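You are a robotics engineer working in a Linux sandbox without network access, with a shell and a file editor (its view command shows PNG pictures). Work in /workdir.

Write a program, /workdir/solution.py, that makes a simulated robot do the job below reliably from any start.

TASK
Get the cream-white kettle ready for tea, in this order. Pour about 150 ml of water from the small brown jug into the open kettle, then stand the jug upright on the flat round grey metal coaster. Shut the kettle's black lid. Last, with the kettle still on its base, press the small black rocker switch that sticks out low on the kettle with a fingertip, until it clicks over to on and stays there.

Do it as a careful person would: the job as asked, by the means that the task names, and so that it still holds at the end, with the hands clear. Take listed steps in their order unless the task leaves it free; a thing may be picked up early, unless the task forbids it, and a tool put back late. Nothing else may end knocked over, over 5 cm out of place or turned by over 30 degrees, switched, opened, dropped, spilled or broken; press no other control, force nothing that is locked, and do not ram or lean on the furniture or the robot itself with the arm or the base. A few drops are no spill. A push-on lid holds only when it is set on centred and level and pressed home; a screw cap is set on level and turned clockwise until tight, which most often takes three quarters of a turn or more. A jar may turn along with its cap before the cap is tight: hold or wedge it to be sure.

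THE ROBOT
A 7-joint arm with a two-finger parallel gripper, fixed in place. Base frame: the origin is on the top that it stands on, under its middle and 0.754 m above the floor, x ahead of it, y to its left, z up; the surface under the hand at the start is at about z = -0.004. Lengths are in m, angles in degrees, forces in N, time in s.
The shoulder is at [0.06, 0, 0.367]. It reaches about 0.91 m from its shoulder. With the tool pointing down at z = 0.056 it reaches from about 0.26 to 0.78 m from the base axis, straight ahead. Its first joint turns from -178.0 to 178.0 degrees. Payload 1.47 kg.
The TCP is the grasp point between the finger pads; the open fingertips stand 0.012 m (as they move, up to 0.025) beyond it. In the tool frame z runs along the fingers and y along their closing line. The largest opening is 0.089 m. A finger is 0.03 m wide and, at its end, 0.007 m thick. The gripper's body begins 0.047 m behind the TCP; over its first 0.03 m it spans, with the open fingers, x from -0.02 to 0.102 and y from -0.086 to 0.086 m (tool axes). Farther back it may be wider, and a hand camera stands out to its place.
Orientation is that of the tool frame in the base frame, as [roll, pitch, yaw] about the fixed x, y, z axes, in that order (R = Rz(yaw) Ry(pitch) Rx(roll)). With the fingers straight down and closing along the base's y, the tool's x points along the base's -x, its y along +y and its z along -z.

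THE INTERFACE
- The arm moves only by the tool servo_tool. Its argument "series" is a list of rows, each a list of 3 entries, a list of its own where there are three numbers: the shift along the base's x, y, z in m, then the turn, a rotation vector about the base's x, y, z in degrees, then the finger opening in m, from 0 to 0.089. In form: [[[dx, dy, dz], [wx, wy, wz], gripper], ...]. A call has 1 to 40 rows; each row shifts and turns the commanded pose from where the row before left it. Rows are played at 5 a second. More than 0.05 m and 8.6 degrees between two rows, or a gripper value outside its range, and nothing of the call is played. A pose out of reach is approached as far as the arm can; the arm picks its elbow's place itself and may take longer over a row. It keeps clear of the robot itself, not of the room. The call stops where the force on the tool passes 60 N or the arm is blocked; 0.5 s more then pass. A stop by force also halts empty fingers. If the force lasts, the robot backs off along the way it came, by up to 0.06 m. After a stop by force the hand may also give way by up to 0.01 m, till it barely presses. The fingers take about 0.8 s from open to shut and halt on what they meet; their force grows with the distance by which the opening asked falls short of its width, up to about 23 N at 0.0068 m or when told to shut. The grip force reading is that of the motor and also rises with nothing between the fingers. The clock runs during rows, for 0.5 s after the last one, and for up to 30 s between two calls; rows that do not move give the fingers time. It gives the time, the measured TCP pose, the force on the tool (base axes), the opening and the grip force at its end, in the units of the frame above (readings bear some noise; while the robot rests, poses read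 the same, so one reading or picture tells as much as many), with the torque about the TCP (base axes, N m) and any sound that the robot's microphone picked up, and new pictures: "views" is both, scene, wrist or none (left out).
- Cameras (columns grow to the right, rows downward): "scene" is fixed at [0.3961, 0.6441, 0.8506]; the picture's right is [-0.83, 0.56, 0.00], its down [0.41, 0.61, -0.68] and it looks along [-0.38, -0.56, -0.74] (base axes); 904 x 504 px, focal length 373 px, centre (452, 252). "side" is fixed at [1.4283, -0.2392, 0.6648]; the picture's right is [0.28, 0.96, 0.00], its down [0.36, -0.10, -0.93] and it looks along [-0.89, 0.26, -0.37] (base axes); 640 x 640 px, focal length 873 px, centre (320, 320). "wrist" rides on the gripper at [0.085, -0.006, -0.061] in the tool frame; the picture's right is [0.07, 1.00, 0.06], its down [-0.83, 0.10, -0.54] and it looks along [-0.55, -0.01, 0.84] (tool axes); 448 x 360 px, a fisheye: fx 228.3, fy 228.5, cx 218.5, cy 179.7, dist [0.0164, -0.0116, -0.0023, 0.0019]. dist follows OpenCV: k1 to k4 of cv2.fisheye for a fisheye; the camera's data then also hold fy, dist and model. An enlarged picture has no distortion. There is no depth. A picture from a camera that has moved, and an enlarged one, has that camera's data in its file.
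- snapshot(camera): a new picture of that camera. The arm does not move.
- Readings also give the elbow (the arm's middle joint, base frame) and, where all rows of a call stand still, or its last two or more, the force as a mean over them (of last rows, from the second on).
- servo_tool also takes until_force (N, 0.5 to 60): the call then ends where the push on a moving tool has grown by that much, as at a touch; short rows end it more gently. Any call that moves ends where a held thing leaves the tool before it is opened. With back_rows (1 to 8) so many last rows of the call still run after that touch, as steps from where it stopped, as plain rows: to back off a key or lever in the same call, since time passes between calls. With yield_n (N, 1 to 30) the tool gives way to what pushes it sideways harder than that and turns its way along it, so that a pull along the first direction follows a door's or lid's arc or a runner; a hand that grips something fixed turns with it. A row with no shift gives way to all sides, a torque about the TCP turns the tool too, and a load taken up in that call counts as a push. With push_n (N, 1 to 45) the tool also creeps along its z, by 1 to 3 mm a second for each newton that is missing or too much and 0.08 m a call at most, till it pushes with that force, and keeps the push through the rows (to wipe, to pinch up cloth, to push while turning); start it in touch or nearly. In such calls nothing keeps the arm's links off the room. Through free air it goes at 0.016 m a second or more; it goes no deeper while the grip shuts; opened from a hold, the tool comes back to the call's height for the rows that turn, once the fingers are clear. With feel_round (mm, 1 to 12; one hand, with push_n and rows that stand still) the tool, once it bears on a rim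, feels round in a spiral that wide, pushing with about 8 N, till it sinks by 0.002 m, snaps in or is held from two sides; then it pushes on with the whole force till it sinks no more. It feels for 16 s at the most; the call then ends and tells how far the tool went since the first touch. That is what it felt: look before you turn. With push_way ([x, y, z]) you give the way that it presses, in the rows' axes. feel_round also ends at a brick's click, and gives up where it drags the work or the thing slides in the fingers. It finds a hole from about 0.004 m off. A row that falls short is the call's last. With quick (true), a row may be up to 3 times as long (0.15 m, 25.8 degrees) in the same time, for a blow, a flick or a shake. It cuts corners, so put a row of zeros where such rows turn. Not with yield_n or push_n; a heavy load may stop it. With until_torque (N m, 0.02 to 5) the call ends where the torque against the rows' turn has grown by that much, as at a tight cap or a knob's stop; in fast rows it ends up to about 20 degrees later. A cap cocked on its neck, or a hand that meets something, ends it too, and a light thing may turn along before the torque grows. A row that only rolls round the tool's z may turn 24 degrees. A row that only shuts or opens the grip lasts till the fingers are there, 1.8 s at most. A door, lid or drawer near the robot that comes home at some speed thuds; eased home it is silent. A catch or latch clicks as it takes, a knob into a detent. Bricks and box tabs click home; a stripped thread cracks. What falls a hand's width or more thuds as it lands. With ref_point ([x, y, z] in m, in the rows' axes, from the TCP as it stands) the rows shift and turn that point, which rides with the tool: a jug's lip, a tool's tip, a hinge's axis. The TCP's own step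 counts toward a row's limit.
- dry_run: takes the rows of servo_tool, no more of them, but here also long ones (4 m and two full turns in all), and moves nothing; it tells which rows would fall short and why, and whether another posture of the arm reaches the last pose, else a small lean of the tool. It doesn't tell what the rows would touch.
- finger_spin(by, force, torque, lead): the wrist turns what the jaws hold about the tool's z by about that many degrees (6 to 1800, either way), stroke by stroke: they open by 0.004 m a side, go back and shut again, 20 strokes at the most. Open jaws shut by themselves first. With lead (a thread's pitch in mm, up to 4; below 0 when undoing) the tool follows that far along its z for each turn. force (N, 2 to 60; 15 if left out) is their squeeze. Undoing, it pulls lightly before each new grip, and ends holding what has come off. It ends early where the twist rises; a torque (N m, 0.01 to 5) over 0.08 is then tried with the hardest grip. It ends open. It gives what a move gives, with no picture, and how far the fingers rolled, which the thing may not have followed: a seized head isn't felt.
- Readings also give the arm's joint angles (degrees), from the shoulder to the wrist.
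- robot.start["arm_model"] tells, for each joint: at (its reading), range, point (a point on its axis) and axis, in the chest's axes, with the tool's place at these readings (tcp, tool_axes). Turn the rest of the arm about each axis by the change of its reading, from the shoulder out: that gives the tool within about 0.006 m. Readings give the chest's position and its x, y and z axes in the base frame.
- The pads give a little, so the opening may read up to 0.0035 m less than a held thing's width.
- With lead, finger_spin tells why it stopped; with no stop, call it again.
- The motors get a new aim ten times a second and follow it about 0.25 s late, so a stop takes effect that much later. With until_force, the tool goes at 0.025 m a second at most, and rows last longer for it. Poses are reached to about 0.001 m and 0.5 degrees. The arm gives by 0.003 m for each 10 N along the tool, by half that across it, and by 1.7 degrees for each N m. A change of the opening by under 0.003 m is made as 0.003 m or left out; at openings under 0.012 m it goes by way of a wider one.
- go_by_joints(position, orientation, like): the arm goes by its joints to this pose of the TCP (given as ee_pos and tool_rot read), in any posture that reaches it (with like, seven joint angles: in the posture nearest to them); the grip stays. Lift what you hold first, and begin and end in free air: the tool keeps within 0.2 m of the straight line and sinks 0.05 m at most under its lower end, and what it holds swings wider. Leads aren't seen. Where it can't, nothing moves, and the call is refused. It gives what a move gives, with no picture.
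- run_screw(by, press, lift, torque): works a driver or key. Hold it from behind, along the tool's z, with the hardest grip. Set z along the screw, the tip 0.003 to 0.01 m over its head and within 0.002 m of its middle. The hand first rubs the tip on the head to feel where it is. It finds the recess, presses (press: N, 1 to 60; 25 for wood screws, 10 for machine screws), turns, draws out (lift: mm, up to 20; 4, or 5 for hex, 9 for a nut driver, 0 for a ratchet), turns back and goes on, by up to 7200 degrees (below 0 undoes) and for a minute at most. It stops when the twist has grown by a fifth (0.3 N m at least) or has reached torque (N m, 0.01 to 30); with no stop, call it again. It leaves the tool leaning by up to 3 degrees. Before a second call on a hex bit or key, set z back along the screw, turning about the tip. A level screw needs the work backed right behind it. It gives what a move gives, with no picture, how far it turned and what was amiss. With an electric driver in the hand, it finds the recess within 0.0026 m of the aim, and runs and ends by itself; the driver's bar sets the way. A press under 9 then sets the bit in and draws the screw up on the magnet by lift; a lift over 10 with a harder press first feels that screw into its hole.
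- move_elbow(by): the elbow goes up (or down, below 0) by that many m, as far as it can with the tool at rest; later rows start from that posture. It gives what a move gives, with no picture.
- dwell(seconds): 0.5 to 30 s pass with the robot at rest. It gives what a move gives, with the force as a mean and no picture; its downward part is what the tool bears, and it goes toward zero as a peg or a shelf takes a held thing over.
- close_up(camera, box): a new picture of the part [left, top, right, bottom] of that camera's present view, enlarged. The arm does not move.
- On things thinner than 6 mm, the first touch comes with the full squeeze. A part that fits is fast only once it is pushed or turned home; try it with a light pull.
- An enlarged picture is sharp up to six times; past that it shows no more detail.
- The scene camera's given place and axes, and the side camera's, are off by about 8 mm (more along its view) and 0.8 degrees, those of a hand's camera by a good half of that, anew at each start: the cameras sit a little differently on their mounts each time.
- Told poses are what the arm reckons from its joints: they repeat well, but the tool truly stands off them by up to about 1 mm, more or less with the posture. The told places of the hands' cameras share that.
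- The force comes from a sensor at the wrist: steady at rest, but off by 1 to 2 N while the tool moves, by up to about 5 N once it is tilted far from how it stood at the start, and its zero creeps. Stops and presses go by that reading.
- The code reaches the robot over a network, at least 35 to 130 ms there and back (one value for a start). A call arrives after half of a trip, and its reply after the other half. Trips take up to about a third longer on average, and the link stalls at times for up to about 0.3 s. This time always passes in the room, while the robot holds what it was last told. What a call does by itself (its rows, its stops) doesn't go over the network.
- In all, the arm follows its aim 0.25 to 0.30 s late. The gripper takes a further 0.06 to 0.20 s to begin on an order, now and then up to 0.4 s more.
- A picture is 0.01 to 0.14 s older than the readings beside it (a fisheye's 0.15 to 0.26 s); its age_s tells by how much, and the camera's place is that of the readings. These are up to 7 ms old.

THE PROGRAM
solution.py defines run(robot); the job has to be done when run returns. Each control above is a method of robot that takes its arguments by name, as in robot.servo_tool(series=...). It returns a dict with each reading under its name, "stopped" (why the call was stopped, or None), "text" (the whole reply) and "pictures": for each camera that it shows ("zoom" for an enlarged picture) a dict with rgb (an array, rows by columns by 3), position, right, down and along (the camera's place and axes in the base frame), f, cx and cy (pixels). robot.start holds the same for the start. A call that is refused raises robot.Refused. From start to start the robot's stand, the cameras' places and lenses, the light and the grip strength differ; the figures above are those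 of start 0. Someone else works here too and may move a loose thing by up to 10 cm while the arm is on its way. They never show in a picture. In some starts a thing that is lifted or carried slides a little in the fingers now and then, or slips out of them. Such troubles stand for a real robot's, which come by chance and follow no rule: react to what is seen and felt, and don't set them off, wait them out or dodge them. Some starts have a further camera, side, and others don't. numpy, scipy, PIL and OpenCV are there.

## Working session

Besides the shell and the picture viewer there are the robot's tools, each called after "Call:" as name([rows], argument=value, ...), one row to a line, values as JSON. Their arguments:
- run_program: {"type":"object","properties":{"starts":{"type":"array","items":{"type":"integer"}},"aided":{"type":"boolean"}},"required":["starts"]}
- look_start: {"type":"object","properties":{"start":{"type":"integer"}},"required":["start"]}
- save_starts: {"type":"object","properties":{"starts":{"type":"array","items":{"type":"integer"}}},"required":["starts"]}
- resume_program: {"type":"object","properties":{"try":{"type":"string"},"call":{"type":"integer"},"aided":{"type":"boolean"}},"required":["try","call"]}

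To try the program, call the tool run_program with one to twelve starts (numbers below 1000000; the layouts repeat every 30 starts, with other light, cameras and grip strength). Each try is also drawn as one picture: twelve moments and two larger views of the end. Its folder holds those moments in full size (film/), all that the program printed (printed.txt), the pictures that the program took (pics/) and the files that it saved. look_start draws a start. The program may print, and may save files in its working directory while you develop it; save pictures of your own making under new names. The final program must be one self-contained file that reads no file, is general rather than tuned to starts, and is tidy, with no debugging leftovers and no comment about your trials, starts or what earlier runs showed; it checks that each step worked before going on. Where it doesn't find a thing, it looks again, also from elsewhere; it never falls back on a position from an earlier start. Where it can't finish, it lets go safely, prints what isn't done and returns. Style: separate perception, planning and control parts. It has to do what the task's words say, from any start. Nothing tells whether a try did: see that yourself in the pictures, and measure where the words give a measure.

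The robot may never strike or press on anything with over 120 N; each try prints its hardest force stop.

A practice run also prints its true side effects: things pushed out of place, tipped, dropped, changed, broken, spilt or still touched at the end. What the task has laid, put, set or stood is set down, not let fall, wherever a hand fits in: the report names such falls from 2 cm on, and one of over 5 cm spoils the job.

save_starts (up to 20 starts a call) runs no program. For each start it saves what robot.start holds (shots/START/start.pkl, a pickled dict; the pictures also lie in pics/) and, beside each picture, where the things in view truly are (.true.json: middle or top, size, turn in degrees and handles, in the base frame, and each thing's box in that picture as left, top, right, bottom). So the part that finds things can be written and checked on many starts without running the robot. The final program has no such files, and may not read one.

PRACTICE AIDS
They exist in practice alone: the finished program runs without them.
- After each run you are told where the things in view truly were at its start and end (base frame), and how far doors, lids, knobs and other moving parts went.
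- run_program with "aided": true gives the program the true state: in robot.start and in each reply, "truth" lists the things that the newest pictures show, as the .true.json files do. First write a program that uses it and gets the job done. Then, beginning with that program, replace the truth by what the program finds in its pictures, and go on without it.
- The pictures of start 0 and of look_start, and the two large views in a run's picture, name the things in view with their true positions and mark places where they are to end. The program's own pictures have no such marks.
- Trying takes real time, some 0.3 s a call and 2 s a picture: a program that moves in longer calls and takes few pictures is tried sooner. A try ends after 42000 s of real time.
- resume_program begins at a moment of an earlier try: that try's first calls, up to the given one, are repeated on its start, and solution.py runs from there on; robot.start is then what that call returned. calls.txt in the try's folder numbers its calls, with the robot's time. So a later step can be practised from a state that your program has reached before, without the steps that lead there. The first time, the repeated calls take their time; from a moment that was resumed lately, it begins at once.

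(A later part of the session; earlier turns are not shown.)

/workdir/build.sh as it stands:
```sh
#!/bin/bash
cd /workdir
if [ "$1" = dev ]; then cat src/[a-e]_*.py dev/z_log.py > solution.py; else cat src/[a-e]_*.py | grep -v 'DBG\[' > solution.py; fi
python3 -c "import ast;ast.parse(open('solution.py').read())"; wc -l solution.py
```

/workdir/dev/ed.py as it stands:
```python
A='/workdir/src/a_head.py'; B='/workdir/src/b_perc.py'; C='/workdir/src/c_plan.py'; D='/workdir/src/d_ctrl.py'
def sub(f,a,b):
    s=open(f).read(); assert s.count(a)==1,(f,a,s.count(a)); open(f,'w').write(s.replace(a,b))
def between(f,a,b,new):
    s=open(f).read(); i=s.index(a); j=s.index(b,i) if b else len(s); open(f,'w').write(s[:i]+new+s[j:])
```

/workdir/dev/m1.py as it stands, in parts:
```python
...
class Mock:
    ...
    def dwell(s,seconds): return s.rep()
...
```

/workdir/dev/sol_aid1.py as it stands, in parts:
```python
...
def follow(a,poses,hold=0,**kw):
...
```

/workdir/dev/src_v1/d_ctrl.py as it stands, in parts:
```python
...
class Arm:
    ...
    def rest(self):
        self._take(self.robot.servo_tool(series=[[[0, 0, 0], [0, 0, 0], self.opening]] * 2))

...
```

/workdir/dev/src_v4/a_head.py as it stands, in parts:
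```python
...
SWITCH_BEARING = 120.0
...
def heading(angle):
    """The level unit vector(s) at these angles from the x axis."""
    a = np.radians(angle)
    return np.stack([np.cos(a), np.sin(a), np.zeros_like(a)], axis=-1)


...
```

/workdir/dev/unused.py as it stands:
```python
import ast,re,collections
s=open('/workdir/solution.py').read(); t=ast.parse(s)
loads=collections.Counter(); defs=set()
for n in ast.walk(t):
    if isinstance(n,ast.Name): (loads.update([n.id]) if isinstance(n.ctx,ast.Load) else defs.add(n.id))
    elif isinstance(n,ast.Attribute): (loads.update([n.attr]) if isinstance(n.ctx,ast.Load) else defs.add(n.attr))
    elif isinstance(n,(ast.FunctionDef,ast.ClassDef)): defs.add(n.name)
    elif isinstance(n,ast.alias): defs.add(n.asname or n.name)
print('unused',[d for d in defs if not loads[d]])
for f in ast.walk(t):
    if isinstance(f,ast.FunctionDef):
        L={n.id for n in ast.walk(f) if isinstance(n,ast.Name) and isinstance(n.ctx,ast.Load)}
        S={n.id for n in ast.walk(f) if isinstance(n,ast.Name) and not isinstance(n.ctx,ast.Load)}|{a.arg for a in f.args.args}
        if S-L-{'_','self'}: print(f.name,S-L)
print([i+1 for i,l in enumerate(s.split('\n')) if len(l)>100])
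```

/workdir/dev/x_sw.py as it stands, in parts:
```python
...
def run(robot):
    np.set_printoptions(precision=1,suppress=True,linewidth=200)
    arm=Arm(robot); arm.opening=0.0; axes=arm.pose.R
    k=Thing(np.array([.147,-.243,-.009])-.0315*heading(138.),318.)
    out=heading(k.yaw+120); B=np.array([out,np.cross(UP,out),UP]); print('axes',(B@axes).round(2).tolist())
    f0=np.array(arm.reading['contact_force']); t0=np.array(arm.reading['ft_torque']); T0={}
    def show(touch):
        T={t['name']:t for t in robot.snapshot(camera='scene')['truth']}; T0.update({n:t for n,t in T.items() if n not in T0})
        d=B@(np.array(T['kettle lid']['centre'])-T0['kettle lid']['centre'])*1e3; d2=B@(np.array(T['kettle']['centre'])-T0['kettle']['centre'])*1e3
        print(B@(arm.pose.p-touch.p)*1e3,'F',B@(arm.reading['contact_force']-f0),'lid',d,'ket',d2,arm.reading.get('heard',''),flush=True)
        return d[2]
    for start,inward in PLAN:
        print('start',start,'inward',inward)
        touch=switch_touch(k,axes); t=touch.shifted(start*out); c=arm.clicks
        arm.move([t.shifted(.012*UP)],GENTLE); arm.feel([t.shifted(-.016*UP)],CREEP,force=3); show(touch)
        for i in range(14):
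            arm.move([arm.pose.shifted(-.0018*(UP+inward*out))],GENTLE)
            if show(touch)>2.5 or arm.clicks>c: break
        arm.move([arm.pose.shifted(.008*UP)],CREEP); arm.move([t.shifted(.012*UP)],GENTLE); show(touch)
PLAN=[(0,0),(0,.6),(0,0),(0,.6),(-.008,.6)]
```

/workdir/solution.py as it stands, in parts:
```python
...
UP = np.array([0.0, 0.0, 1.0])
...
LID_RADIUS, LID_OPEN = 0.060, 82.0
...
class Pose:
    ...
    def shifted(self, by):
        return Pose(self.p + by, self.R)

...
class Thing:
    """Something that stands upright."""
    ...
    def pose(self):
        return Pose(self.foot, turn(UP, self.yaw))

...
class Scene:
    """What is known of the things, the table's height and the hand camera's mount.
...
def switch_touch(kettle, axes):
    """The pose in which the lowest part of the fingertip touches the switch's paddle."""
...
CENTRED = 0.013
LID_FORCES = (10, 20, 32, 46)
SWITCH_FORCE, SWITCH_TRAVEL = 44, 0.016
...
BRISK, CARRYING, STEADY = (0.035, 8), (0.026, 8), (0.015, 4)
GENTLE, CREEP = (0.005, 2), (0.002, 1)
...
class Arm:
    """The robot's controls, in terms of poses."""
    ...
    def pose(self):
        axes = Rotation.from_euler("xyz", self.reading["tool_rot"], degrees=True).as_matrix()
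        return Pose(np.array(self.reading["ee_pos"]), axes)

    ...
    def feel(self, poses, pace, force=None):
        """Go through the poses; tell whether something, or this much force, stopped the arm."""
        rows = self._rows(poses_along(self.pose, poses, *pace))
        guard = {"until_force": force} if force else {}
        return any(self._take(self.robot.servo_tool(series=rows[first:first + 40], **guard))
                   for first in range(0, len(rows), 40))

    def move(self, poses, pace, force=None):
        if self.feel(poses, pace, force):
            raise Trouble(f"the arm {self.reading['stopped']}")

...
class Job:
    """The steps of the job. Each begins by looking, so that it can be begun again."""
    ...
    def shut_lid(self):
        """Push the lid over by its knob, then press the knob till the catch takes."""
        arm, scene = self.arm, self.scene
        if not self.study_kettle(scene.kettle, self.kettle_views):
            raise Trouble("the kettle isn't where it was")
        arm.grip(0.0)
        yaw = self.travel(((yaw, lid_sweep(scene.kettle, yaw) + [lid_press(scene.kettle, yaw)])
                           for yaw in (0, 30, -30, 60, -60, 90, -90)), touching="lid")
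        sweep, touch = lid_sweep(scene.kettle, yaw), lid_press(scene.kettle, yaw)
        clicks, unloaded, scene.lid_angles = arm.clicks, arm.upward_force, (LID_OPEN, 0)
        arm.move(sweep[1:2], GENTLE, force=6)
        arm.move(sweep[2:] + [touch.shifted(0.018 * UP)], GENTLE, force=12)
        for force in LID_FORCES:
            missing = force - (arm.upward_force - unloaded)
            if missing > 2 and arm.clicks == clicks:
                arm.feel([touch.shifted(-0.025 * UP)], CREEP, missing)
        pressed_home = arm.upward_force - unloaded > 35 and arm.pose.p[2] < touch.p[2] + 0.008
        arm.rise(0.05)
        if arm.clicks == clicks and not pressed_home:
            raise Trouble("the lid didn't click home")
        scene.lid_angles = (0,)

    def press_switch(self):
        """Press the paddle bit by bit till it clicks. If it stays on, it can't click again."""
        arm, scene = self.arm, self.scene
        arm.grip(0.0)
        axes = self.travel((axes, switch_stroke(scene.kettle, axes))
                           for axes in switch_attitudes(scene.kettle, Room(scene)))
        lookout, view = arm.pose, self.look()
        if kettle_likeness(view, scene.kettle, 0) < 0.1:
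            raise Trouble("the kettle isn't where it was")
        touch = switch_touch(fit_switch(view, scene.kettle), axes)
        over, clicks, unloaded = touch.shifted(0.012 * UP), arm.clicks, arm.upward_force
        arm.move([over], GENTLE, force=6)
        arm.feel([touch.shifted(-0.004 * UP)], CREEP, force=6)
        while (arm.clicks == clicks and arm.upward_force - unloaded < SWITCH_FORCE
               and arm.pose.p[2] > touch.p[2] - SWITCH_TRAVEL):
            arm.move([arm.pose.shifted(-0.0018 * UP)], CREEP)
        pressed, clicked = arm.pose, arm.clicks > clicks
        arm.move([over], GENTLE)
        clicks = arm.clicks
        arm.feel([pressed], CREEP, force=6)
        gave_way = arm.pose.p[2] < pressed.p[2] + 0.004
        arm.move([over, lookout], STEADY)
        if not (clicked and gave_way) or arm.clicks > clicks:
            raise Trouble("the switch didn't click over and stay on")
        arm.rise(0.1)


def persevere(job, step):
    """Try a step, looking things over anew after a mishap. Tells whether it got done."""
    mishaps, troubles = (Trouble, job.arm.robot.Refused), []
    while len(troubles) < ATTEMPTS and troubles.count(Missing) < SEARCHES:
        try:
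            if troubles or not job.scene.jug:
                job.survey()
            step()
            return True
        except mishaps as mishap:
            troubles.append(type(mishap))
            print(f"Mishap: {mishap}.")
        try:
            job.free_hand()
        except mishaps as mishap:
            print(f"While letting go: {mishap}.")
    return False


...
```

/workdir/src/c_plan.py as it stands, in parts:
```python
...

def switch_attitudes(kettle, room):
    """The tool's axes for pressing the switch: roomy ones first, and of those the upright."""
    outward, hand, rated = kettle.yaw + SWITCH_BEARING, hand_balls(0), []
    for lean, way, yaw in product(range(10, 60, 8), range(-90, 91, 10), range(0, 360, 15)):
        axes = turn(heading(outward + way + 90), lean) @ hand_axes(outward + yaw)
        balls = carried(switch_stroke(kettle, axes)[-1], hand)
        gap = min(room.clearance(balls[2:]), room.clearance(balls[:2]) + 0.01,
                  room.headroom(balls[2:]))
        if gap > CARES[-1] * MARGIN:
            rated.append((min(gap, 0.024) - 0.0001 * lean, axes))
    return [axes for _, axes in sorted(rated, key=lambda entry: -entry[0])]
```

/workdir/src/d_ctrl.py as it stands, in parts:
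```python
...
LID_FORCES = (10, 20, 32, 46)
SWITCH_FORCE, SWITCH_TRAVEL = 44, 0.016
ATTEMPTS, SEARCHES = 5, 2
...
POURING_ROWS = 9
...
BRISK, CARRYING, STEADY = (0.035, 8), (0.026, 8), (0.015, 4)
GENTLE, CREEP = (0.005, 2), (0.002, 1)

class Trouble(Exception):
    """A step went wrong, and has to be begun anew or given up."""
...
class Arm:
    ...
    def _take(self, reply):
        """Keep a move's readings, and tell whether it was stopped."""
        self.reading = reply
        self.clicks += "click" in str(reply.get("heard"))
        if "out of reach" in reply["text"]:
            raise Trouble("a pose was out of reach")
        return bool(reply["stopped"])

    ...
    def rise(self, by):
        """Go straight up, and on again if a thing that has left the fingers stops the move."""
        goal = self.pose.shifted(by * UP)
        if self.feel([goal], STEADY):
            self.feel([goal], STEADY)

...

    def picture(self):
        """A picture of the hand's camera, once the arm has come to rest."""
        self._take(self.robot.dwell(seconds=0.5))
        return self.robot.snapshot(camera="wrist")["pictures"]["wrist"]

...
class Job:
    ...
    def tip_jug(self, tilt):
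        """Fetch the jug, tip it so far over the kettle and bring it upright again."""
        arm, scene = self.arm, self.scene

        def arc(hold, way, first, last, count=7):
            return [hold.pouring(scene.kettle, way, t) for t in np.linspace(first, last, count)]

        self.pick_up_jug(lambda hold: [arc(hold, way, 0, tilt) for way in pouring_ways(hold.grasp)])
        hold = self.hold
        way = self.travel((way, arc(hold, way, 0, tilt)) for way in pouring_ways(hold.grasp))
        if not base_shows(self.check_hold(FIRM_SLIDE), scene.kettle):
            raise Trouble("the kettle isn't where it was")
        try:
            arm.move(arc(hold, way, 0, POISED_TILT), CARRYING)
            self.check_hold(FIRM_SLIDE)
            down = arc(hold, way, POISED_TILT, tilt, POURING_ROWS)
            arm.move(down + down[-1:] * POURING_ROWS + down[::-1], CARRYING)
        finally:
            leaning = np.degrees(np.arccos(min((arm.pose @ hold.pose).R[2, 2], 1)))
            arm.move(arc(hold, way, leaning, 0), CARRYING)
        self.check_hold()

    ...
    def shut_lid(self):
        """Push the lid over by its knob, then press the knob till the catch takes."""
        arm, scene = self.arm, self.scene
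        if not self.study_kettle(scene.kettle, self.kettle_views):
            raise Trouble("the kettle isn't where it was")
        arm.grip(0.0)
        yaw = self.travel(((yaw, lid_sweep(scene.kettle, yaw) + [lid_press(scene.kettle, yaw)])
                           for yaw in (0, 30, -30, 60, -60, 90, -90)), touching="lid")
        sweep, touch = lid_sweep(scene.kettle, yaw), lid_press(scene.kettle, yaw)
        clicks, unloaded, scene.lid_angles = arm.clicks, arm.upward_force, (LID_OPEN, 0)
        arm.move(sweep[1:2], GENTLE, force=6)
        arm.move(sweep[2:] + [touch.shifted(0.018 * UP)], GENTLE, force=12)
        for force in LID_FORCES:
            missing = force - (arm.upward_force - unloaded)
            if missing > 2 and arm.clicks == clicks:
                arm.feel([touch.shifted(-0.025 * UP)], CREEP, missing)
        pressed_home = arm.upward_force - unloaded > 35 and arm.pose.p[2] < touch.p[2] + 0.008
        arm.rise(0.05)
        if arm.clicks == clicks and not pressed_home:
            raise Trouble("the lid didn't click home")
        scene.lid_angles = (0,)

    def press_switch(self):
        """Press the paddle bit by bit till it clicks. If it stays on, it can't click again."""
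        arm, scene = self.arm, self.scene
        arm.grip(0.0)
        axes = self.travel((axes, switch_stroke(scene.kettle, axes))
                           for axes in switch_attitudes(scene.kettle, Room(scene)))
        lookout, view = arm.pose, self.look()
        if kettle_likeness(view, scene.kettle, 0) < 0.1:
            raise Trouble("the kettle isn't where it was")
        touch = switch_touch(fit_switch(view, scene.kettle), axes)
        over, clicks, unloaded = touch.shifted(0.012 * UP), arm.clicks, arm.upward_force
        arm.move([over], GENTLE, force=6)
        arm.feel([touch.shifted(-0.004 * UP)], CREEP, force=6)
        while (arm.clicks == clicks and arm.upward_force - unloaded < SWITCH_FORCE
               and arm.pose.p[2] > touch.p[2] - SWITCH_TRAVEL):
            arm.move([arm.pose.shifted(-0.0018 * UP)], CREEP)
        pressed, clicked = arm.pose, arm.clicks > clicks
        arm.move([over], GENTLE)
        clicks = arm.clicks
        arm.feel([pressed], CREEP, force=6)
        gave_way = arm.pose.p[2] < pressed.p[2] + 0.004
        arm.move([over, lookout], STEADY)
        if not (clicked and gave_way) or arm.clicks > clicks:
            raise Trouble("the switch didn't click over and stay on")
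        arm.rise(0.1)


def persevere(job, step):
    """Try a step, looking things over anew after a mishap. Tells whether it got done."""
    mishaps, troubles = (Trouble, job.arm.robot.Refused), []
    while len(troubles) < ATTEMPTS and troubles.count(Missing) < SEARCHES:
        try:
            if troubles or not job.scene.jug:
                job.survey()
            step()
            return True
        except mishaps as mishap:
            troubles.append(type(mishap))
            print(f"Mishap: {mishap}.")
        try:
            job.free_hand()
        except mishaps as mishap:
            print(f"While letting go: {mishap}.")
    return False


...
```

```bash
cd /workdir; head -26 runs/018_start152/printed.txt; for s in 016_start121 016_start122 014_start120 016_start110; do echo $s; sed -n '/pic.*press_switch/,$p' runs/$s/dev.txt | sed -E 's/\[ *-?[0-9]+( +-?[0-9]+){6}\]//' | cut -c1-130; done
```

```text
axes [[0.97, 0.19, -0.18], [0.26, -0.81, 0.53], [-0.05, -0.56, -0.83]]
start 0 inward 0
[-0.3 -0.4 -3.3] F [-0.  -0.3  0.7] lid [0. 0. 0.] ket [0. 0. 0.] 
[-0.2 -0.4 -4.2] F [-0.   0.2  4.3] lid [0. 0. 0.] ket [0. 0. 0.] 
[-0.1 -0.6 -5.3] F [0.3 1.1 9.4] lid [0. 0. 0.] ket [0. 0. 0.] 
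[-0.1 -0.7 -5.7] F [ 0.3  1.8 14.6] lid [0. 0. 0.] ket [0. 0. 0.] 
[-0.1 -0.4 -5.9] F [ 0.5  2.3 18.8] lid [1.  0.2 0. ] ket [1.  0.2 0. ] 
[ 0.2 -0.6 -7.2] F [ 1.5  2.5 19.8] lid [ 4.1 -0.1  1. ] ket [2.  0.4 1. ] 
[ 0.8 -0.7 -8. ] F [ 2.8  1.4 24. ] lid [8.  0.7 2. ] ket [3.9 0.8 2. ] 
[ 1.2 -0.9 -8.7] F [ 5.3  1.7 28.8] lid [12.2  0.5  3. ] ket [6.1 0.3 3. ] 
[0.6 1.3 9.6] F [ 0.1 -0.3 -0.1] lid [0. 0. 0.] ket [0. 0. 0.] 
start 0 inward 0.6
[-0.5 -1.2 -3.3] F [ 0.  -0.1  1.2] lid [0. 0. 0.] ket [0. 0. 0.] 
[-0.5 -0.9 -4.4] F [ 2.6 -1.1  4.5] lid [0. 0. 0.] ket [0. 0. 0.] 
[-0.8 -1.  -5.3] F [ 5.2 -0.5  9.3] lid [0. 0. 0.] ket [0. 0. 0.] 
[-0.9 -1.2 -5.7] F [ 7.6 -0.  15.6] lid [0. 0. 0.] ket [0. 0. 0.] 
[-0.7 -1.2 -6. ] F [10.   0.5 20.4] lid [0. 0. 0.] ket [0. 0. 0.] 
[-0.7 -1.3 -7.6] F [13.3  0.7 19.8] lid [0. 0. 0.] ket [0. 0. 0.] 
[ -5.   -1.5 -11.9] F [ 6.4 -0.8 11.4] lid [0. 0. 0.] ket [0. 0. 0.] click
[-0.1 -0.3 11.6] F [ 0.1 -0.2 -0.3] lid [0. 0. 0.] ket [0. 0. 0.] 
start 0 inward 0
[ -0.    0.  -10.8] F [0.4 0.1 1. ] lid [0. 0. 0.] ket [0. 0. 0.] 
[ -0.4   0.1 -11.5] F [0.2 0.5 4.7] lid [0. 0. 0.] ket [0. 0. 0.] 
[ -0.4   0.1 -12.3] F [1.  0.6 9.1] lid [0. 0. 0.] ket [0. 0. 0.] 
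[ -0.4   0.1 -12.6] F [ 1.8  1.1 14.3] lid [0. 0. 0.] ket [0. 0. 0.] 
[ -0.3  -0.  -12.8] F [ 2.1  1.5 18.5] lid [0. 0. 0.] ket [0. 0. 0.] 
016_start121
 135.3   pic 17 press_switch
 135.3 kettle_likeness 0.7083 [] (0.0)
 135.3    servo 11 6 [0.1036, -0.227, 0.0757]  [0.2, -0.9, 0.3] 0.0   [9s]
 138.3    servo 8 6 [0.1029, -0.2278, 0.0606]  [2.1, 0.2, 3.3] 0.0   [7s]
 140.5    servo 1  [0.1028, -0.2279, 0.0596]  [0.1, 0.1, 8.5] 0.0   [3s]
 141.3    servo 1  [0.1029, -0.2279, 0.0591]  [-0.4, 0.3, 13.4] 0.0   [4s]
 142.2    servo 1  [0.1032, -0.2277, 0.0552]  [0.4, -0.6, -0.2] 0.0 click  [4s]
 143.0    servo 5  [0.1019, -0.2277, 0.0748]  [0.2, -0.6, 0.2] 0.0   [6s]
 144.6    servo 10 6 [0.1023, -0.2276, 0.055]  [0.5, -0.8, 0.2] 0.0   [7s]
 147.3    servo 6  [0.1239, -0.2183, 0.1209]  [0.4, -0.5, 0.3] 0.0   [5s]
 149.1    servo 7  [0.1246, -0.2183, 0.2211]  [0.2, -0.5, -0.1] 0.0   [5s]
 151.1 press_switch None  size 0.990 z -3.9 mount [ 0.  -2.8  2.6] [ 0.3 -0.3  0.1] (0.9)
016_start122
 131.9   pic 17 press_switch
 131.9 kettle_likeness 0.7199 [] (0.0)
 131.9    servo 11 6 [0.1993, -0.1592, 0.074]  [0.6, 0.7, 0.5] 0.0   [10s]
 134.9    servo 8 6 [0.1991, -0.1584, 0.0597]  [0.5, 0.4, 0.4] 0.0   [7s]
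 137.1    servo 1  [0.1991, -0.1582, 0.0583]  [-0.1, 0.5, 3.3] 0.0   [3s]
 137.9    servo 1  [0.199, -0.1583, 0.0573]  [-0.7, -0.3, 7.6] 0.0   [4s]
 138.8    servo 1  [0.1991, -0.1582, 0.0551]  [0.2, -0.1, 3.1] 0.0   [4s]
 139.7    servo 1  [0.1993, -0.1581, 0.0523]  [0.5, 0.3, 0.1] 0.0 click  [4s]
 140.6    servo 5  [0.1995, -0.1591, 0.0743]  [0.4, 0.6, 0.1] 0.0   [5s]
 142.2    servo 12 6 [0.1992, -0.1578, 0.0525]  [0.4, 0.7, 0.2] 0.0   [9s]
 145.2    servo 6  [0.2153, -0.148, 0.1239]  [0.2, 0.4, -0.2] 0.0   [6s]
 147.1    servo 7  [0.2162, -0.1481, 0.2248]  [0.1, 0.3, -0.3] 0.0   [6s]
 149.1 press_switch None  size 0.992 z -8.5 mount [-3.7 -1.3  1.7] [0.  0.4 0.3] (0.7)
014_start120
 125.8   pic 17 press_switch
 125.8 kettle_likeness 0.7075 [] (0.0)
 125.8    servo 11 6 [0.309, 0.225, 0.0784]  [0.3, 0.0, 0.0] 0.0   [5s]
 128.7    servo 9 6 [0.3074, 0.2248, 0.0638]  [0.4, -0.1, 1.3] 0.0  stopped in row 9: the force on the tool changed by as much as 
 131.6    servo 1  [0.3075, 0.2248, 0.0635]  [-0.4, -1.2, 5.7] 0.0   [2s]
 132.4    servo 1  [0.3075, 0.2248, 0.0633]  [-0.9, -2.1, 9.3] 0.0   [2s]
 133.2    servo 1  [0.3072, 0.225, 0.0625]  [-2.2, -3.3, 14.2] 0.0   [2s]
 134.1    servo 1  [0.3074, 0.2246, 0.0563]  [0.4, 0.2, 0.1] 0.0 click  [2s]
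 134.9    servo 5  [0.307, 0.2251, 0.0781]  [0.5, 0.3, 0.0] 0.0   [3s]
 136.6    servo 11 6 [0.3068, 0.2248, 0.0564]  [0.3, 0.0, 0.0] 0.0   [5s]
 139.4    servo 6  [0.2985, 0.237, 0.1285]  [0.3, 0.2, 0.0] 0.0   [3s]
 141.2    servo 7  [0.2979, 0.2373, 0.2286]  [0.2, 0.1, 0.1] 0.0   [4s]
 143.3 press_switch None  size 0.994 z -4.7 mount [ 2.6  1.3 -2.8] [-0.1 -0.   0.1] (0.6)
016_start110
 129.8   pic 17 press_switch
 129.8 kettle_likeness 0.5339 [] (0.0)
 129.8    servo 11 6 [0.1691, 0.3135, 0.0799]  [0.4, -0.4, -0.5] 0.0   [9s]
 132.9    servo 8 6 [0.1685, 0.3135, 0.0638]  [0.4, -0.7, 0.7] 0.0   [6s]
 135.1    servo 1  [0.1682, 0.3139, 0.0625]  [0.3, -0.2, -0.1] 0.0   [3s]
 136.0    servo 1  [0.1686, 0.3137, 0.0607]  [0.3, -0.2, -0.2] 0.0   [3s]
 136.8    servo 1  [0.1683, 0.3134, 0.0587]  [0.5, -0.1, -0.4] 0.0 click  [3s]
 137.7    servo 5  [0.1678, 0.3134, 0.0807]  [0.5, -0.3, -0.8] 0.0   [4s]
 139.3    servo 12 6 [0.1683, 0.3135, 0.0594]  [0.4, -0.2, -0.4] 0.0   [7s]
 142.3    servo 6  [0.156, 0.3175, 0.1303]  [0.2, -0.3, -0.5] 0.0   [5s]
 144.2    servo 7  [0.1558, 0.3184, 0.2306]  [0.5, -0.3, -0.7] 0.0   [6s]
 146.2 press_switch None  size 0.992 z -2.8 mount [  5.4   3.2 -11.5] [-0.2  0.2 -0.3] (0.7)
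```

```bash
cd /workdir; python3 - <<'EOF'
s=open('dev/x_sw.py').read()
i=s.index('    for start,inward in PLAN')
s=s[:i]+'''    touch=switch_touch(k,axes)
    for inward,back,depth in PLAN:
        print('inward',inward,'back',back,'depth',depth); way=-(UP+inward*out)
        arm.move([touch.shifted(.012*UP)],GENTLE); arm.feel([touch.shifted(-.016*UP)],CREEP,force=3)
        for i in range(8):
            if arm.upward_force-f0[2]<11: arm.move([arm.pose.shifted(.0018*way)],GENTLE)
        show(touch)
        arm.move([arm.pose.shifted(-back*way)]*2+[arm.pose.shifted(depth*way)],BRISK); show(touch)
        arm.move([arm.pose.shifted(.016*UP)],GENTLE)
PLAN=[(-.6,0,.005),(-.6,0,.008),(-.6,.008,.008),(-.6,.016,.008),(.5,.008,.008),(.5,.016,.008)]
'''
open('dev/x_sw2.py','w').write(s)
EOF
cat src/[a-e]_*.py dev/x_sw2.py > solution.py
```

```text
(no output)
```

Call:
resume_program(try="017_start152", call=90, aided=true)

```text
start 152: the program ran to its end; ended at 184 s after 54 calls; force stops 0; side effects: the hand isn't clear of kettle switch; picture: runs/019_start152/film.png
truly, at the start (base frame, m): stoneware jug middle [0.4, -0.332, 0.047], turned 156.0 degrees; kettle middle [0.147, -0.243, 0.105], turned 138.0 degrees; coaster middle [0.258, -0.49, -0.007], turned 129.0 degrees; kettle lid middle [0.13, -0.228, 0.263], turned to 81.8 degrees (shut 0.0, open 82.0); kettle switch middle [0.193, -0.154, 0.029], turned to 0.0 degrees (shut 0.0, open 14.0); vinegar bottle cap middle [-0.146, -0.405, 0.185], turned 102.0 degrees; mint cordial bottle cap middle [-0.244, -0.382, 0.22], turned 154.0 degrees
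truly, at the end (base frame, m): stoneware jug middle [0.247, -0.477, 0.051], turned 126.0 degrees; kettle middle [0.149, -0.254, 0.105], turned 136.0 degrees; coaster middle [0.258, -0.491, -0.007], turned 129.0 degrees; kettle lid middle [0.169, -0.274, 0.206], turned to -0.0 degrees (shut 0.0, open 82.0); kettle switch middle [0.198, -0.169, 0.02], turned to 14.0 degrees (shut 0.0, open 14.0); kettle base middle [0.169, -0.277, 0.003], turned 136.0 degrees; kettle base cord middle [0.038, -0.262, 0.001]; kettle base plug middle [-0.04, -0.167, 0.012], turned 120.0 degrees; vinegar bottle middle [-0.146, -0.405, 0.09], turned 102.0 degrees; vinegar bottle cap middle [-0.146, -0.405, 0.185], turned 102.0 degrees
truly, parts that move: kettle lid turns from 0 (shut) to 82 (open) degrees: 81.8 at the start, -0 to 81.8 on the way, -0 at the end; kettle switch turns from 0 (shut) to 14 (open) degrees: 0 at the start, 0 to 14 on the way, 14 at the end
axes [[0.97, 0.19, -0.18], [0.26, -0.81, 0.53], [-0.05, -0.56, -0.83]]
inward -0.6 back 0 depth 0.005
[ 0.5 -1.1 -5.5] F [-6.4  1.6 12.9] lid [0. 0. 0.] ket [0. 0. 0.] 
[ 2.8 -1.4 -8.9] F [-9.   2.8 17.3] lid [14.3 -0.   4. ] ket [7.1 0.5 4. ] 
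inward -0.6 back 0 depth 0.008
[-0.  -0.9 -5.5] F [-5.6  1.6 13.7] lid [0. 0. 0.] ket [0. 0. 0.] 
[  4.2  -1.4 -12. ] F [-4.9  1.5 19.1] lid [34.4 -2.9  8. ] ket [17.7 -1.4  8. ] 
inward -0.6 back 0.008 depth 0.008
[-0.1 -0.4 -5.6] F [-5.9  1.5 13.7] lid [ 0.4 -2.   0. ] ket [ 0.2 -1.   0. ] 
[  4.6  -1.7 -11.4] F [-5.2  1.  20.6] lid [30.7 -4.7  8. ] ket [15.9 -2.8  7. ] 
inward -0.6 back 0.016 depth 0.008
[ 0.3 -0.3 -5.4] F [-5.9  1.5 12.7] lid [ 0.6 -2.9  0. ] ket [ 0.6 -2.9  0. ] 
[  5.8  -0.8 -13.7] F [-5.3  1.3 15.8] lid [ 0.6 -2.9  0. ] ket [ 0.6 -2.9  0. ] click
inward 0.5 back 0.008 depth 0.008
[ -0.2  -0.6 -12.4] F [ 6.3  0.1 14.8] lid [ 0.6 -2.9  0. ] ket [ 0.6 -2.9  0. ] 
[ -3.4  -1.7 -16.2] F [11.2 -0.1 31.4] lid [18.3 -4.3  6. ] ket [ 6.9 -3.6  6. ] 
inward 0.5 back 0.016 depth 0.008
[ -0.9  -0.6 -13.4] F [ 6.5  0.6 14.8] lid [-5.5 -3.2  0. ] ket [-5.5 -3.2  0. ] 
[ -3.5  -1.5 -18.9] F [10.7  0.3 26.5] lid [20.7 -5.8  8. ] ket [ 6.1 -4.8  8. ]
```

```bash
cd /workdir/dev; cat > e_22.py <<'EOF'
from ed import *
sub(D,'SWITCH_FORCE, SWITCH_TRAVEL = 44, 0.016','SWITCH_FORCE, SWITCH_TRAVEL = 17, 0.0085')
sub(D,'GENTLE, CREEP = (0.005, 2), (0.002, 1)','GENTLE, CREEP, SUDDEN = (0.005, 2), (0.002, 1), (0.045, 1)')
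sub(D,'''            arm.move(down + down[-1:] * POURING_ROWS + down[::-1], CARRYING)
''','''            arm.move(down, CARRYING)
            arm.pause()
            arm.move(down[::-1], CARRYING)
''')
sub(D,'''    def picture(self):
        """A picture of the hand's camera, once the arm has come to rest."""
        self._take(self.robot.dwell(seconds=0.5))
''','''    def pause(self):
        self._take(self.robot.dwell(seconds=0.5))

    def picture(self):
        """A picture of the hand's camera, once the arm has come to rest."""
        self.pause()
''')
sub(D,'''            raise Trouble("the lid didn't click home")
        scene.lid_angles = (0,)
''','''            raise Trouble("the lid didn't click home")
        scene.lid_angles, arm.clicks = (0,), 0
''')
between(D,'''        over, clicks, unloaded = touch.shifted(0.012 * UP)''','''        arm.feel([pressed], CREEP, force=6)''','''        over = touch.shifted(0.012 * UP)
        arm.move([over], GENTLE, force=6)
        self.push_paddle(touch)
        pressed, clicked = arm.pose, arm.clicks > 0
        arm.move([over], GENTLE)
        clicks = arm.clicks
''')
sub(D,'''        """Press the paddle bit by bit till it clicks. If it stays on, it can't click again."""''','''        """Push the paddle down, then feel for it. If it has stayed on, it can't click again."""''')
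sub(D,'''        arm.rise(0.1)


def persevere''','''        arm.rise(0.1)

    def push_paddle(self, touch):
        """Press the paddle bit by bit till it clicks.

        A stiff one would rather tip the kettle. So the push slants toward the kettle as it grows,
        and the last of it comes as a jab that the kettle is too slow to follow.
        """
        arm, inward = self.arm, -heading(self.scene.kettle.yaw + SWITCH_BEARING)
        clicks, unloaded = arm.clicks, arm.upward_force
        arm.feel([touch.shifted(-0.004 * UP)], CREEP, force=6)
        while arm.clicks == clicks:
            push, depth = arm.upward_force - unloaded, touch.p[2] - arm.pose.p[2]
            if push > SWITCH_FORCE and depth < SWITCH_TRAVEL:
                arm.move(jab(arm.pose, 0.3 * inward - UP), SUDDEN)
            if push > SWITCH_FORCE or depth > 2 * SWITCH_TRAVEL:
                break
            arm.move([arm.pose.shifted(0.0018 * (min(push / 8, 0.7) * inward - UP))], GENTLE)


def persevere''')
sub(C,'''def switch_attitudes(''','''def jab(pose, way):
    """Poses that draw back from a push, halt, and come down a little past where it was."""
    return [pose.shifted(by * way) for by in (-0.03, -0.03, 0.006)]


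def switch_attitudes(''')
EOF
python3 e_22.py; python3 m1.py 0 3 | cut -c1-200; cd ..; for d in runs/01[2346]_*; do echo ${d:5} $(sed -n '/stand_jug_on_coaster/,/shut_lid/p' $d/dev.txt | grep servo | sed -n '/servo [0-9]* 12 /,$p' | head -n -1 | sed -E 's/.*servo [0-9]+ ([0-9.]{1,4})[0-9]* \[[^,]*, [^,]*, ([^]]*)\].*\] \[([^]]*)\] 0.0 ?(click)?.*/(\1: \3 \4)/' | tr '\n' ' '); done | cut -c1-130
```

```text
0 403 1s swing v v v v v v g60,-1 -90 y0 v v v v 0 sw lean18 way-0 yaw0 q[ 25   6  26 148 -31  39 -38]
3 418 2s swing v v v v v v swing g95,-1 -90 y0 v v v v 0 swing sw lean26 way-40 yaw-13 q[-17 -13 -46 166 -62  41 -62]
012_start41 (12: -0.1, 0.0, 0.0 ) (10.0: -0.8, 0.7, 2.3 ) (17.7: 0.0, -0.1, -0.1 click)
012_start43 (12: -0.7, 0.0, -0.1 ) (10.0: 0.0, 0.0, 0.5 click)
012_start45 (12: -0.1, -0.2, 0.1 ) (9.5: -1.7, -0.9, 2.7 ) (16.9: 0.4, -0.1, 0.6 click)
012_start47 (12: -0.5, 0.1, -0.2 ) (10.0: 0.2, -0.4, 0.8 click)
012_start49 (12: 0.0, 0.1, 0.4 ) (9.7: -1.0, 0.5, 3.0 ) (17.1: 0.0, 1.3, 1.9 click)
012_start51 (12: -0.2, 0.3, -0.4 ) (10.2: 0.4, 0.2, 0.7 click)
012_start53 (12: 0.0, 0.1, 0.4 ) (9.9: -0.1, 0.3, 0.4 click)
012_start56 (12: 0.4, -0.1, -0.5 ) (10.1: -0.5, 0.3, 2.0 ) (17.6: 0.6, 0.4, 0.0 click)
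012_start58 (12: -0.2, 0.0, 0.1 ) (9.9: 0.1, -0.2, 0.8 click)
012_start61 (12: -0.2, 0.2, -0.5 ) (10.3: -0.2, 1.8, 2.5 ) (17.3: -0.2, 0.3, -0.3 click)
012_start63 (12: 0.0, 0.3, -0.1 ) (10.0: -0.6, 1.5, 3.1 ) (16.8: 0.6, -0.2, 1.2 click)
012_start66 (12: 0.4, -0.3, -0.3 ) (9.9: -0.3, -0.4, 0.1 click)
013_start100 (12: -0.1, -0.1, -0.2 ) (10.2: 0.0, 0.0, -0.1 click)
013_start106 (12: -0.1, -0.1, 0.1 ) (10.1: -0.6, -0.8, 1.3 click)
013_start108 (12: -0.2, 0.1, 0.1 ) (9.8: 0.5, 0.3, 1.1 click)
013_start110 (12: 0.4, -0.2, -0.2 ) (10.2: 0.6, 0.7, 2.0 ) (18.0: 0.0, -0.8, 1.6 click)
013_start112 (12: -0.3, 0.2, 0.2 ) (9.8: -0.1, -0.2, 0.9 click)
013_start115 (12: 0.2, -0.3, 0.1 ) (9.9: -0.7, -0.4, 2.6 ) (17.4: 0.3, -0.2, 1.1 click)
013_start117 (12: 0.2, -0.4, 0.1 ) (10.1: -0.9, -1.8, 2.8 ) (17.4: 0.2, 0.1, 1.0 click)
013_start119 (12: 0.4, 0.1, 0.0 ) (9.4: -1.0, -0.5, 1.5 ) (17.9: -1.0, -0.5, 3.5 ) (27.9: -2.9, -0.9, 5.5 ) (39.9: -0.4, -1.8, 3.7
013_start92 (12: -0.3, 0.3, 0.2 ) (10.0: -0.7, 0.8, 2.2 ) (18.0: -1.6, 1.4, 3.5 ) (28.7: -1.2, 3.4, 6.0 ) (40.2: -1.5, -0.1, 3.2 c
013_start94 (12: -0.2, -0.2, 0.0 ) (10.1: -0.5, 0.2, 1.0 click)
013_start97 (12: -0.4, 0.6, 0.0 ) (10.3: -0.8, 0.8, 1.6 ) (18.7: -1.1, -0.1, 3.5 ) (28.8: -3.0, -0.1, 5.0 ) (41.3: -0.7, 0.1, 2.0 
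013_start98 (12: 0.1, 0.2, -0.1 ) (10.0: -0.3, 0.2, 0.7 click)
014_start100 (12: -0.1, -0.1, -0.3 ) (10.3: -0.1, -0.1, 0.0 click)
014_start106 (12: -0.1, -0.3, 0.1 ) (10.0: 0.5, -0.5, 0.8 click)
014_start108 (12: 0.0, -0.1, 0.1 ) (9.9: 0.0, -0.1, 0.8 click)
014_start110 (12: 0.3, -0.5, -0.6 ) (10.2: -0.3, -0.8, 2.4 ) (17.2: 0.7, 0.4, 0.8 click)
014_start112 (12: -0.1, 0.4, 0.2 ) (9.8: 0.5, -0.2, 1.2 click)
014_start115 (12: -0.1, -0.1, 0.0 ) (10.1: -1.2, -0.4, 3.1 ) (17.0: 1.0, -0.2, 1.9 click)
014_start117 (12: 0.2, -0.7, 0.0 ) (10.1: -1.0, -1.6, 2.4 ) (17.7: 0.8, 0.1, 1.3 click)
014_start120 (12: 0.0, 0.1, -0.2 ) (10.2: -1.1, 0.0, 2.4 ) (17.6: 0.2, 0.0, 0.1 click)
014_start125 (12: 0.1, 0.2, 0.2 ) (10.1: 0.7, -0.6, 1.0 click)
014_start129 (12: -0.4, -0.4, 0.3 ) (10.0: 0.2, -0.4, 1.0 click)
014_start134 (12: 0.5, 0.4, 0.3 ) (9.9: 0.3, 0.4, 0.0 click)
014_start92 (12: -0.4, 0.1, 0.0 ) (10.2: -1.1, 1.0, 1.9 ) (18.3: -0.3, 1.4, 3.3 ) (28.9: -0.9, 1.6, 3.9 ) (42.3: -1.7, 2.7, 4.5 cl
016_start110 (12: 0.7, -0.3, -0.3 ) (10.4: -0.9, -0.8, 3.0 ) (17.1: 0.2, -0.3, 1.1 click)
016_start117 (12: 0.3, -0.3, 0.2 ) (10.2: -0.3, -1.3, 2.8 ) (17.6: 0.8, -0.1, 1.2 click)
016_start121 (12: 0.0, -0.2, 0.2 ) (9.7: 0.3, 1.8, 3.0 ) (16.9: 0.6, -0.1, 0.2 click)
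016_start122 (12: -0.1, 0.1, 0.1 ) (9.9: -0.2, -0.4, 0.2 click)
016_start123 (12: -0.2, 0.6, 0.6 ) (9.2: -0.5, 1.7, 2.9 ) (16.9: -0.2, 1.3, 1.2 click)
016_start124 (12: -0.1, 0.6, 0.4 ) (9.7: -0.2, 0.4, 0.4 click)
016_start125 (12: 0.0, 0.1, -0.1 ) (10.2: 0.6, 0.0, 0.5 click)
016_start127 (12: -0.1, 0.0, 0.1 ) (10.0: -0.5, 0.0, 2.1 ) (18.0: -0.8, 0.1, 1.8 click)
016_start134 (12: 0.2, 0.1, 0.1 ) (10.4: 0.6, 0.4, 0.2 click)
016_start138 (12: -0.1, -0.1, 0.1 ) (10.3: -0.5, -0.2, 1.1 click)
016_start139 (12: -0.1, 0.0, 0.2 ) (10.0: -0.7, 0.0, 1.8 click)
016_start146 (12: 0.0, 0.1, 0.0 ) (10.0: -0.2, 0.6, 0.5 click)
```

```bash
cd /workdir/dev; grep -n 'push_paddle\|def jab\|def pause' ../src/*; cat > e_23.py <<'EOF'
from ed import *
sub(D,'LID_FORCES = (10, 20, 32, 46)','LID_FORCES = (10, 20, 32, 44, 52)')
sub(D,'        clicks, unloaded, scene.lid_angles = arm.clicks, arm.upward_force, (LID_OPEN, 0)\n','        unloaded, scene.lid_angles = arm.upward_force, (LID_OPEN, 0)\n')
sub(D,'if missing > 2 and arm.clicks == clicks:','if missing > 2 and not arm.clicks:')
sub(D,'        pressed_home = arm.upward_force - unloaded > 35 and arm.pose.p[2] < touch.p[2] + 0.008\n','')
sub(D,'if arm.clicks == clicks and not pressed_home:','if not arm.clicks:')
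sub(D,'scene.lid_angles, arm.clicks = (0,), 0','scene.lid_angles = (0,)')
sub(D,'''    mishaps, troubles = (Trouble, job.arm.robot.Refused), []
''','''    mishaps, troubles = (Trouble, job.arm.robot.Refused), []
    job.arm.clicks = 0
''')
sub(D,'''        pressed, clicked = arm.pose, arm.clicks > 0
        arm.move([over], GENTLE)
        clicks = arm.clicks
''','''        pressed, clicks = arm.pose, arm.clicks
        arm.move([over], GENTLE)
''')
sub(D,'if not (clicked and gave_way) or arm.clicks > clicks:','if not (clicks and gave_way) or arm.clicks > clicks:')
EOF
python3 e_23.py; cd ..; cat > dev/x_sw3.py <<'EOF'

DBG=[]
def run(robot):
    np.set_printoptions(precision=1,suppress=True,linewidth=200)
    j=Job.__new__(Job); j.arm=arm=Arm(robot); arm.opening=0.0; j.scene=Scene(); j.scene.table=-.009; j.hold=None; p0=arm.pose
    k=j.scene.kettle=Thing(np.array([.147,-.243,-.009])-.0315*heading(138.),318.)
    out=heading(k.yaw+120); B=np.array([out,np.cross(UP,out),UP]); f0=np.array(arm.reading['contact_force']); T0={}; touch=switch_touch(k,p0.R)
    take=arm._take
    def _take(r):
        v=take(r); T={t['name']:t for t in robot.snapshot(camera='scene')['truth']}; T0.update({n:t for n,t in T.items() if n not in T0})
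        print(B@(arm.pose.p-touch.p)*1e3,B@(r['contact_force']-f0),(B@(np.array(T['kettle lid']['centre'])-T0['kettle lid']['centre'])*1e3).round(),r.get('heard',''),flush=True); return v
    arm._take=_take
    def travel(w): arm.move([p0],STEADY); return p0.R
    j.travel=travel
    for i in range(2): j.press_switch(); print('ok')
EOF
cat src/[a-e]_*.py dev/x_sw3.py > solution.py
```

```text
../src/c_plan.py:312:def jab(pose, way):
../src/d_ctrl.py:104:    def pause(self):
../src/d_ctrl.py:428:        self.push_paddle(touch)
../src/d_ctrl.py:439:    def push_paddle(self, touch):
```

Call:
resume_program(try="017_start152", call=90, aided=true)

```text
start 152: the program ran to its end; ended at 170 s after 60 calls; force stops 0; side effects: none; picture: runs/020_start152/film.png
truly, at the start (base frame, m): stoneware jug middle [0.4, -0.332, 0.047], turned 156.0 degrees; kettle middle [0.147, -0.243, 0.105], turned 138.0 degrees; coaster middle [0.258, -0.49, -0.007], turned 129.0 degrees; kettle lid middle [0.13, -0.228, 0.263], turned to 81.8 degrees (shut 0.0, open 82.0); kettle switch middle [0.193, -0.154, 0.029], turned to 0.0 degrees (shut 0.0, open 14.0); vinegar bottle cap middle [-0.146, -0.405, 0.185], turned 102.0 degrees; mint cordial bottle cap middle [-0.244, -0.382, 0.22], turned 154.0 degrees
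truly, at the end (base frame, m): stoneware jug middle [0.247, -0.477, 0.051], turned 126.0 degrees; kettle middle [0.147, -0.243, 0.105], turned 138.0 degrees; coaster middle [0.258, -0.491, -0.007], turned 129.0 degrees; kettle lid middle [0.167, -0.262, 0.206], turned to -0.0 degrees (shut 0.0, open 82.0); kettle switch middle [0.193, -0.156, 0.02], turned to 14.0 degrees (shut 0.0, open 14.0); kettle base middle [0.171, -0.268, 0.003], turned 138.0 degrees; kettle base cord middle [0.04, -0.261, 0.001]; kettle base plug middle [-0.04, -0.167, 0.012], turned 120.0 degrees
truly, parts that move: kettle lid turns from 0 (shut) to 82 (open) degrees: 81.8 at the start, -0 to 81.8 on the way, -0 at the end; kettle switch turns from 0 (shut) to 14 (open) degrees: 0 at the start, 0 to 14 on the way, 14 at the end
[  6.  -22.9  58.1] [ 0.  -0.1  0.1] [0. 0. 0.] 
[  6.  -22.9  58.1] [ 0.  -0.1  0.2] [0. 0. 0.] 
[ 0.8  0.  11.6] [ 0.  -0.2  0.2] [0. 0. 0.] 
[ 0.8  1.1 -3.3] [ 0.  -0.1  0. ] [0. 0. 0.] 
[ 0.5  1.1 -4. ] [-0.2  0.3  4. ] [0. 0. 0.] 
[ 0.7  1.3 -5.2] [2.5 1.2 9.5] [0. 0. 0.] 
[ 0.6  1.2 -5.7] [ 5.   2.2 15.6] [0. 0. 0.] 
[ 0.5  1.  -6.1] [ 7.9  1.5 20.2] [0. 0. 0.] 
[ -2.    0.7 -12.5] [ 6.7  0.3 18.1] [1. 0. 0.] click
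[-2.6  1.9  7.3] [-0.1 -0.2 -0.3] [0. 0. 0.] 
[ -2.    0.7 -11.3] [0.4 0.6 3.9] [0. 0. 0.] 
[  6.7 -23.5  57.3] [ 0.1  0.  -0.2] [0. 0. 0.] 
[  6.1 -23.1 157.8] [ 0.1 -0.2 -0.2] [0. 0. 0.] 
ok
[  6.7 -23.9  57.5] [ 0.2 -0.1  0.2] [0. 0. 0.] 
[  6.6 -23.6  57.7] [ 0.2 -0.1  0.1] [0. 0. 0.] 
[ 2.  -1.2 11. ] [ 0.2 -0.1 -0.3] [0. 0. 0.] 
[ 1.8 -2.3 -3.6] [ 0.2 -0.1 -0.1] [0. 0. 0.] 
[ 1.9 -1.7 -5.7] [ 0.1 -0.1  0. ] [0. 0. 0.] 
[ 2.1 -1.8 -7.8] [ 0.2 -0.2  0. ] [0. 0. 0.] 
[ 1.8 -1.6 -8.7] [ 0.2 -0.1  0. ] [0. 0. 0.] 
[  1.9  -1.8 -10.6] [ 0.1 -0.2  0. ] [0. 0. 0.] 
[  1.6  -2.2 -11.8] [ 0.4 -0.   3.7] [0. 0. 0.] 
[  1.5  -2.  -12.3] [3.  0.3 7.4] [0. 0. 0.] 
[  1.4  -2.  -12.7] [ 6.5 -0.1 14.7] [0. 0. 0.] 
[  1.4  -2.  -12.8] [ 9.   0.3 19.2] [0. 0. 0.] 
[-1.3 -0.4  7.1] [ 0.  -0.1 -0.4] [0. 0. 0.] 
[  0.8  -2.4 -11.7] [-0.4  1.5  5. ] [0. 0. 0.] 
[  7.  -23.9  57.3] [ 0.  -0.2 -0.3] [0. 0. 0.] 
[  7.2 -23.9 157.5] [ 0.2 -0.3 -0.1] [0. 0. 0.] 
ok
```

```bash
cd /workdir; rm -rf dev/src_v5; cp -r src dev/src_v5; (cd dev; python3 m1.py 0 26 | cut -c1-120); ./build.sh; python3 dev/unused.py
```

```text
0 403 1s swing v v v v v v g60,-1 -90 y0 v v v v 0 sw lean18 way-0 yaw0 q[ 25   6  26 148 -31  39 -38]
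26 410 2s swing v v v v v v swing g60,-1 -90 y0 LIM swing v v v swing v swing 0 swing sw lean50 way70 yaw-7 q[-95  14   
1503 solution.py
unused ['_', '__init__', '__matmul__']
[]
```

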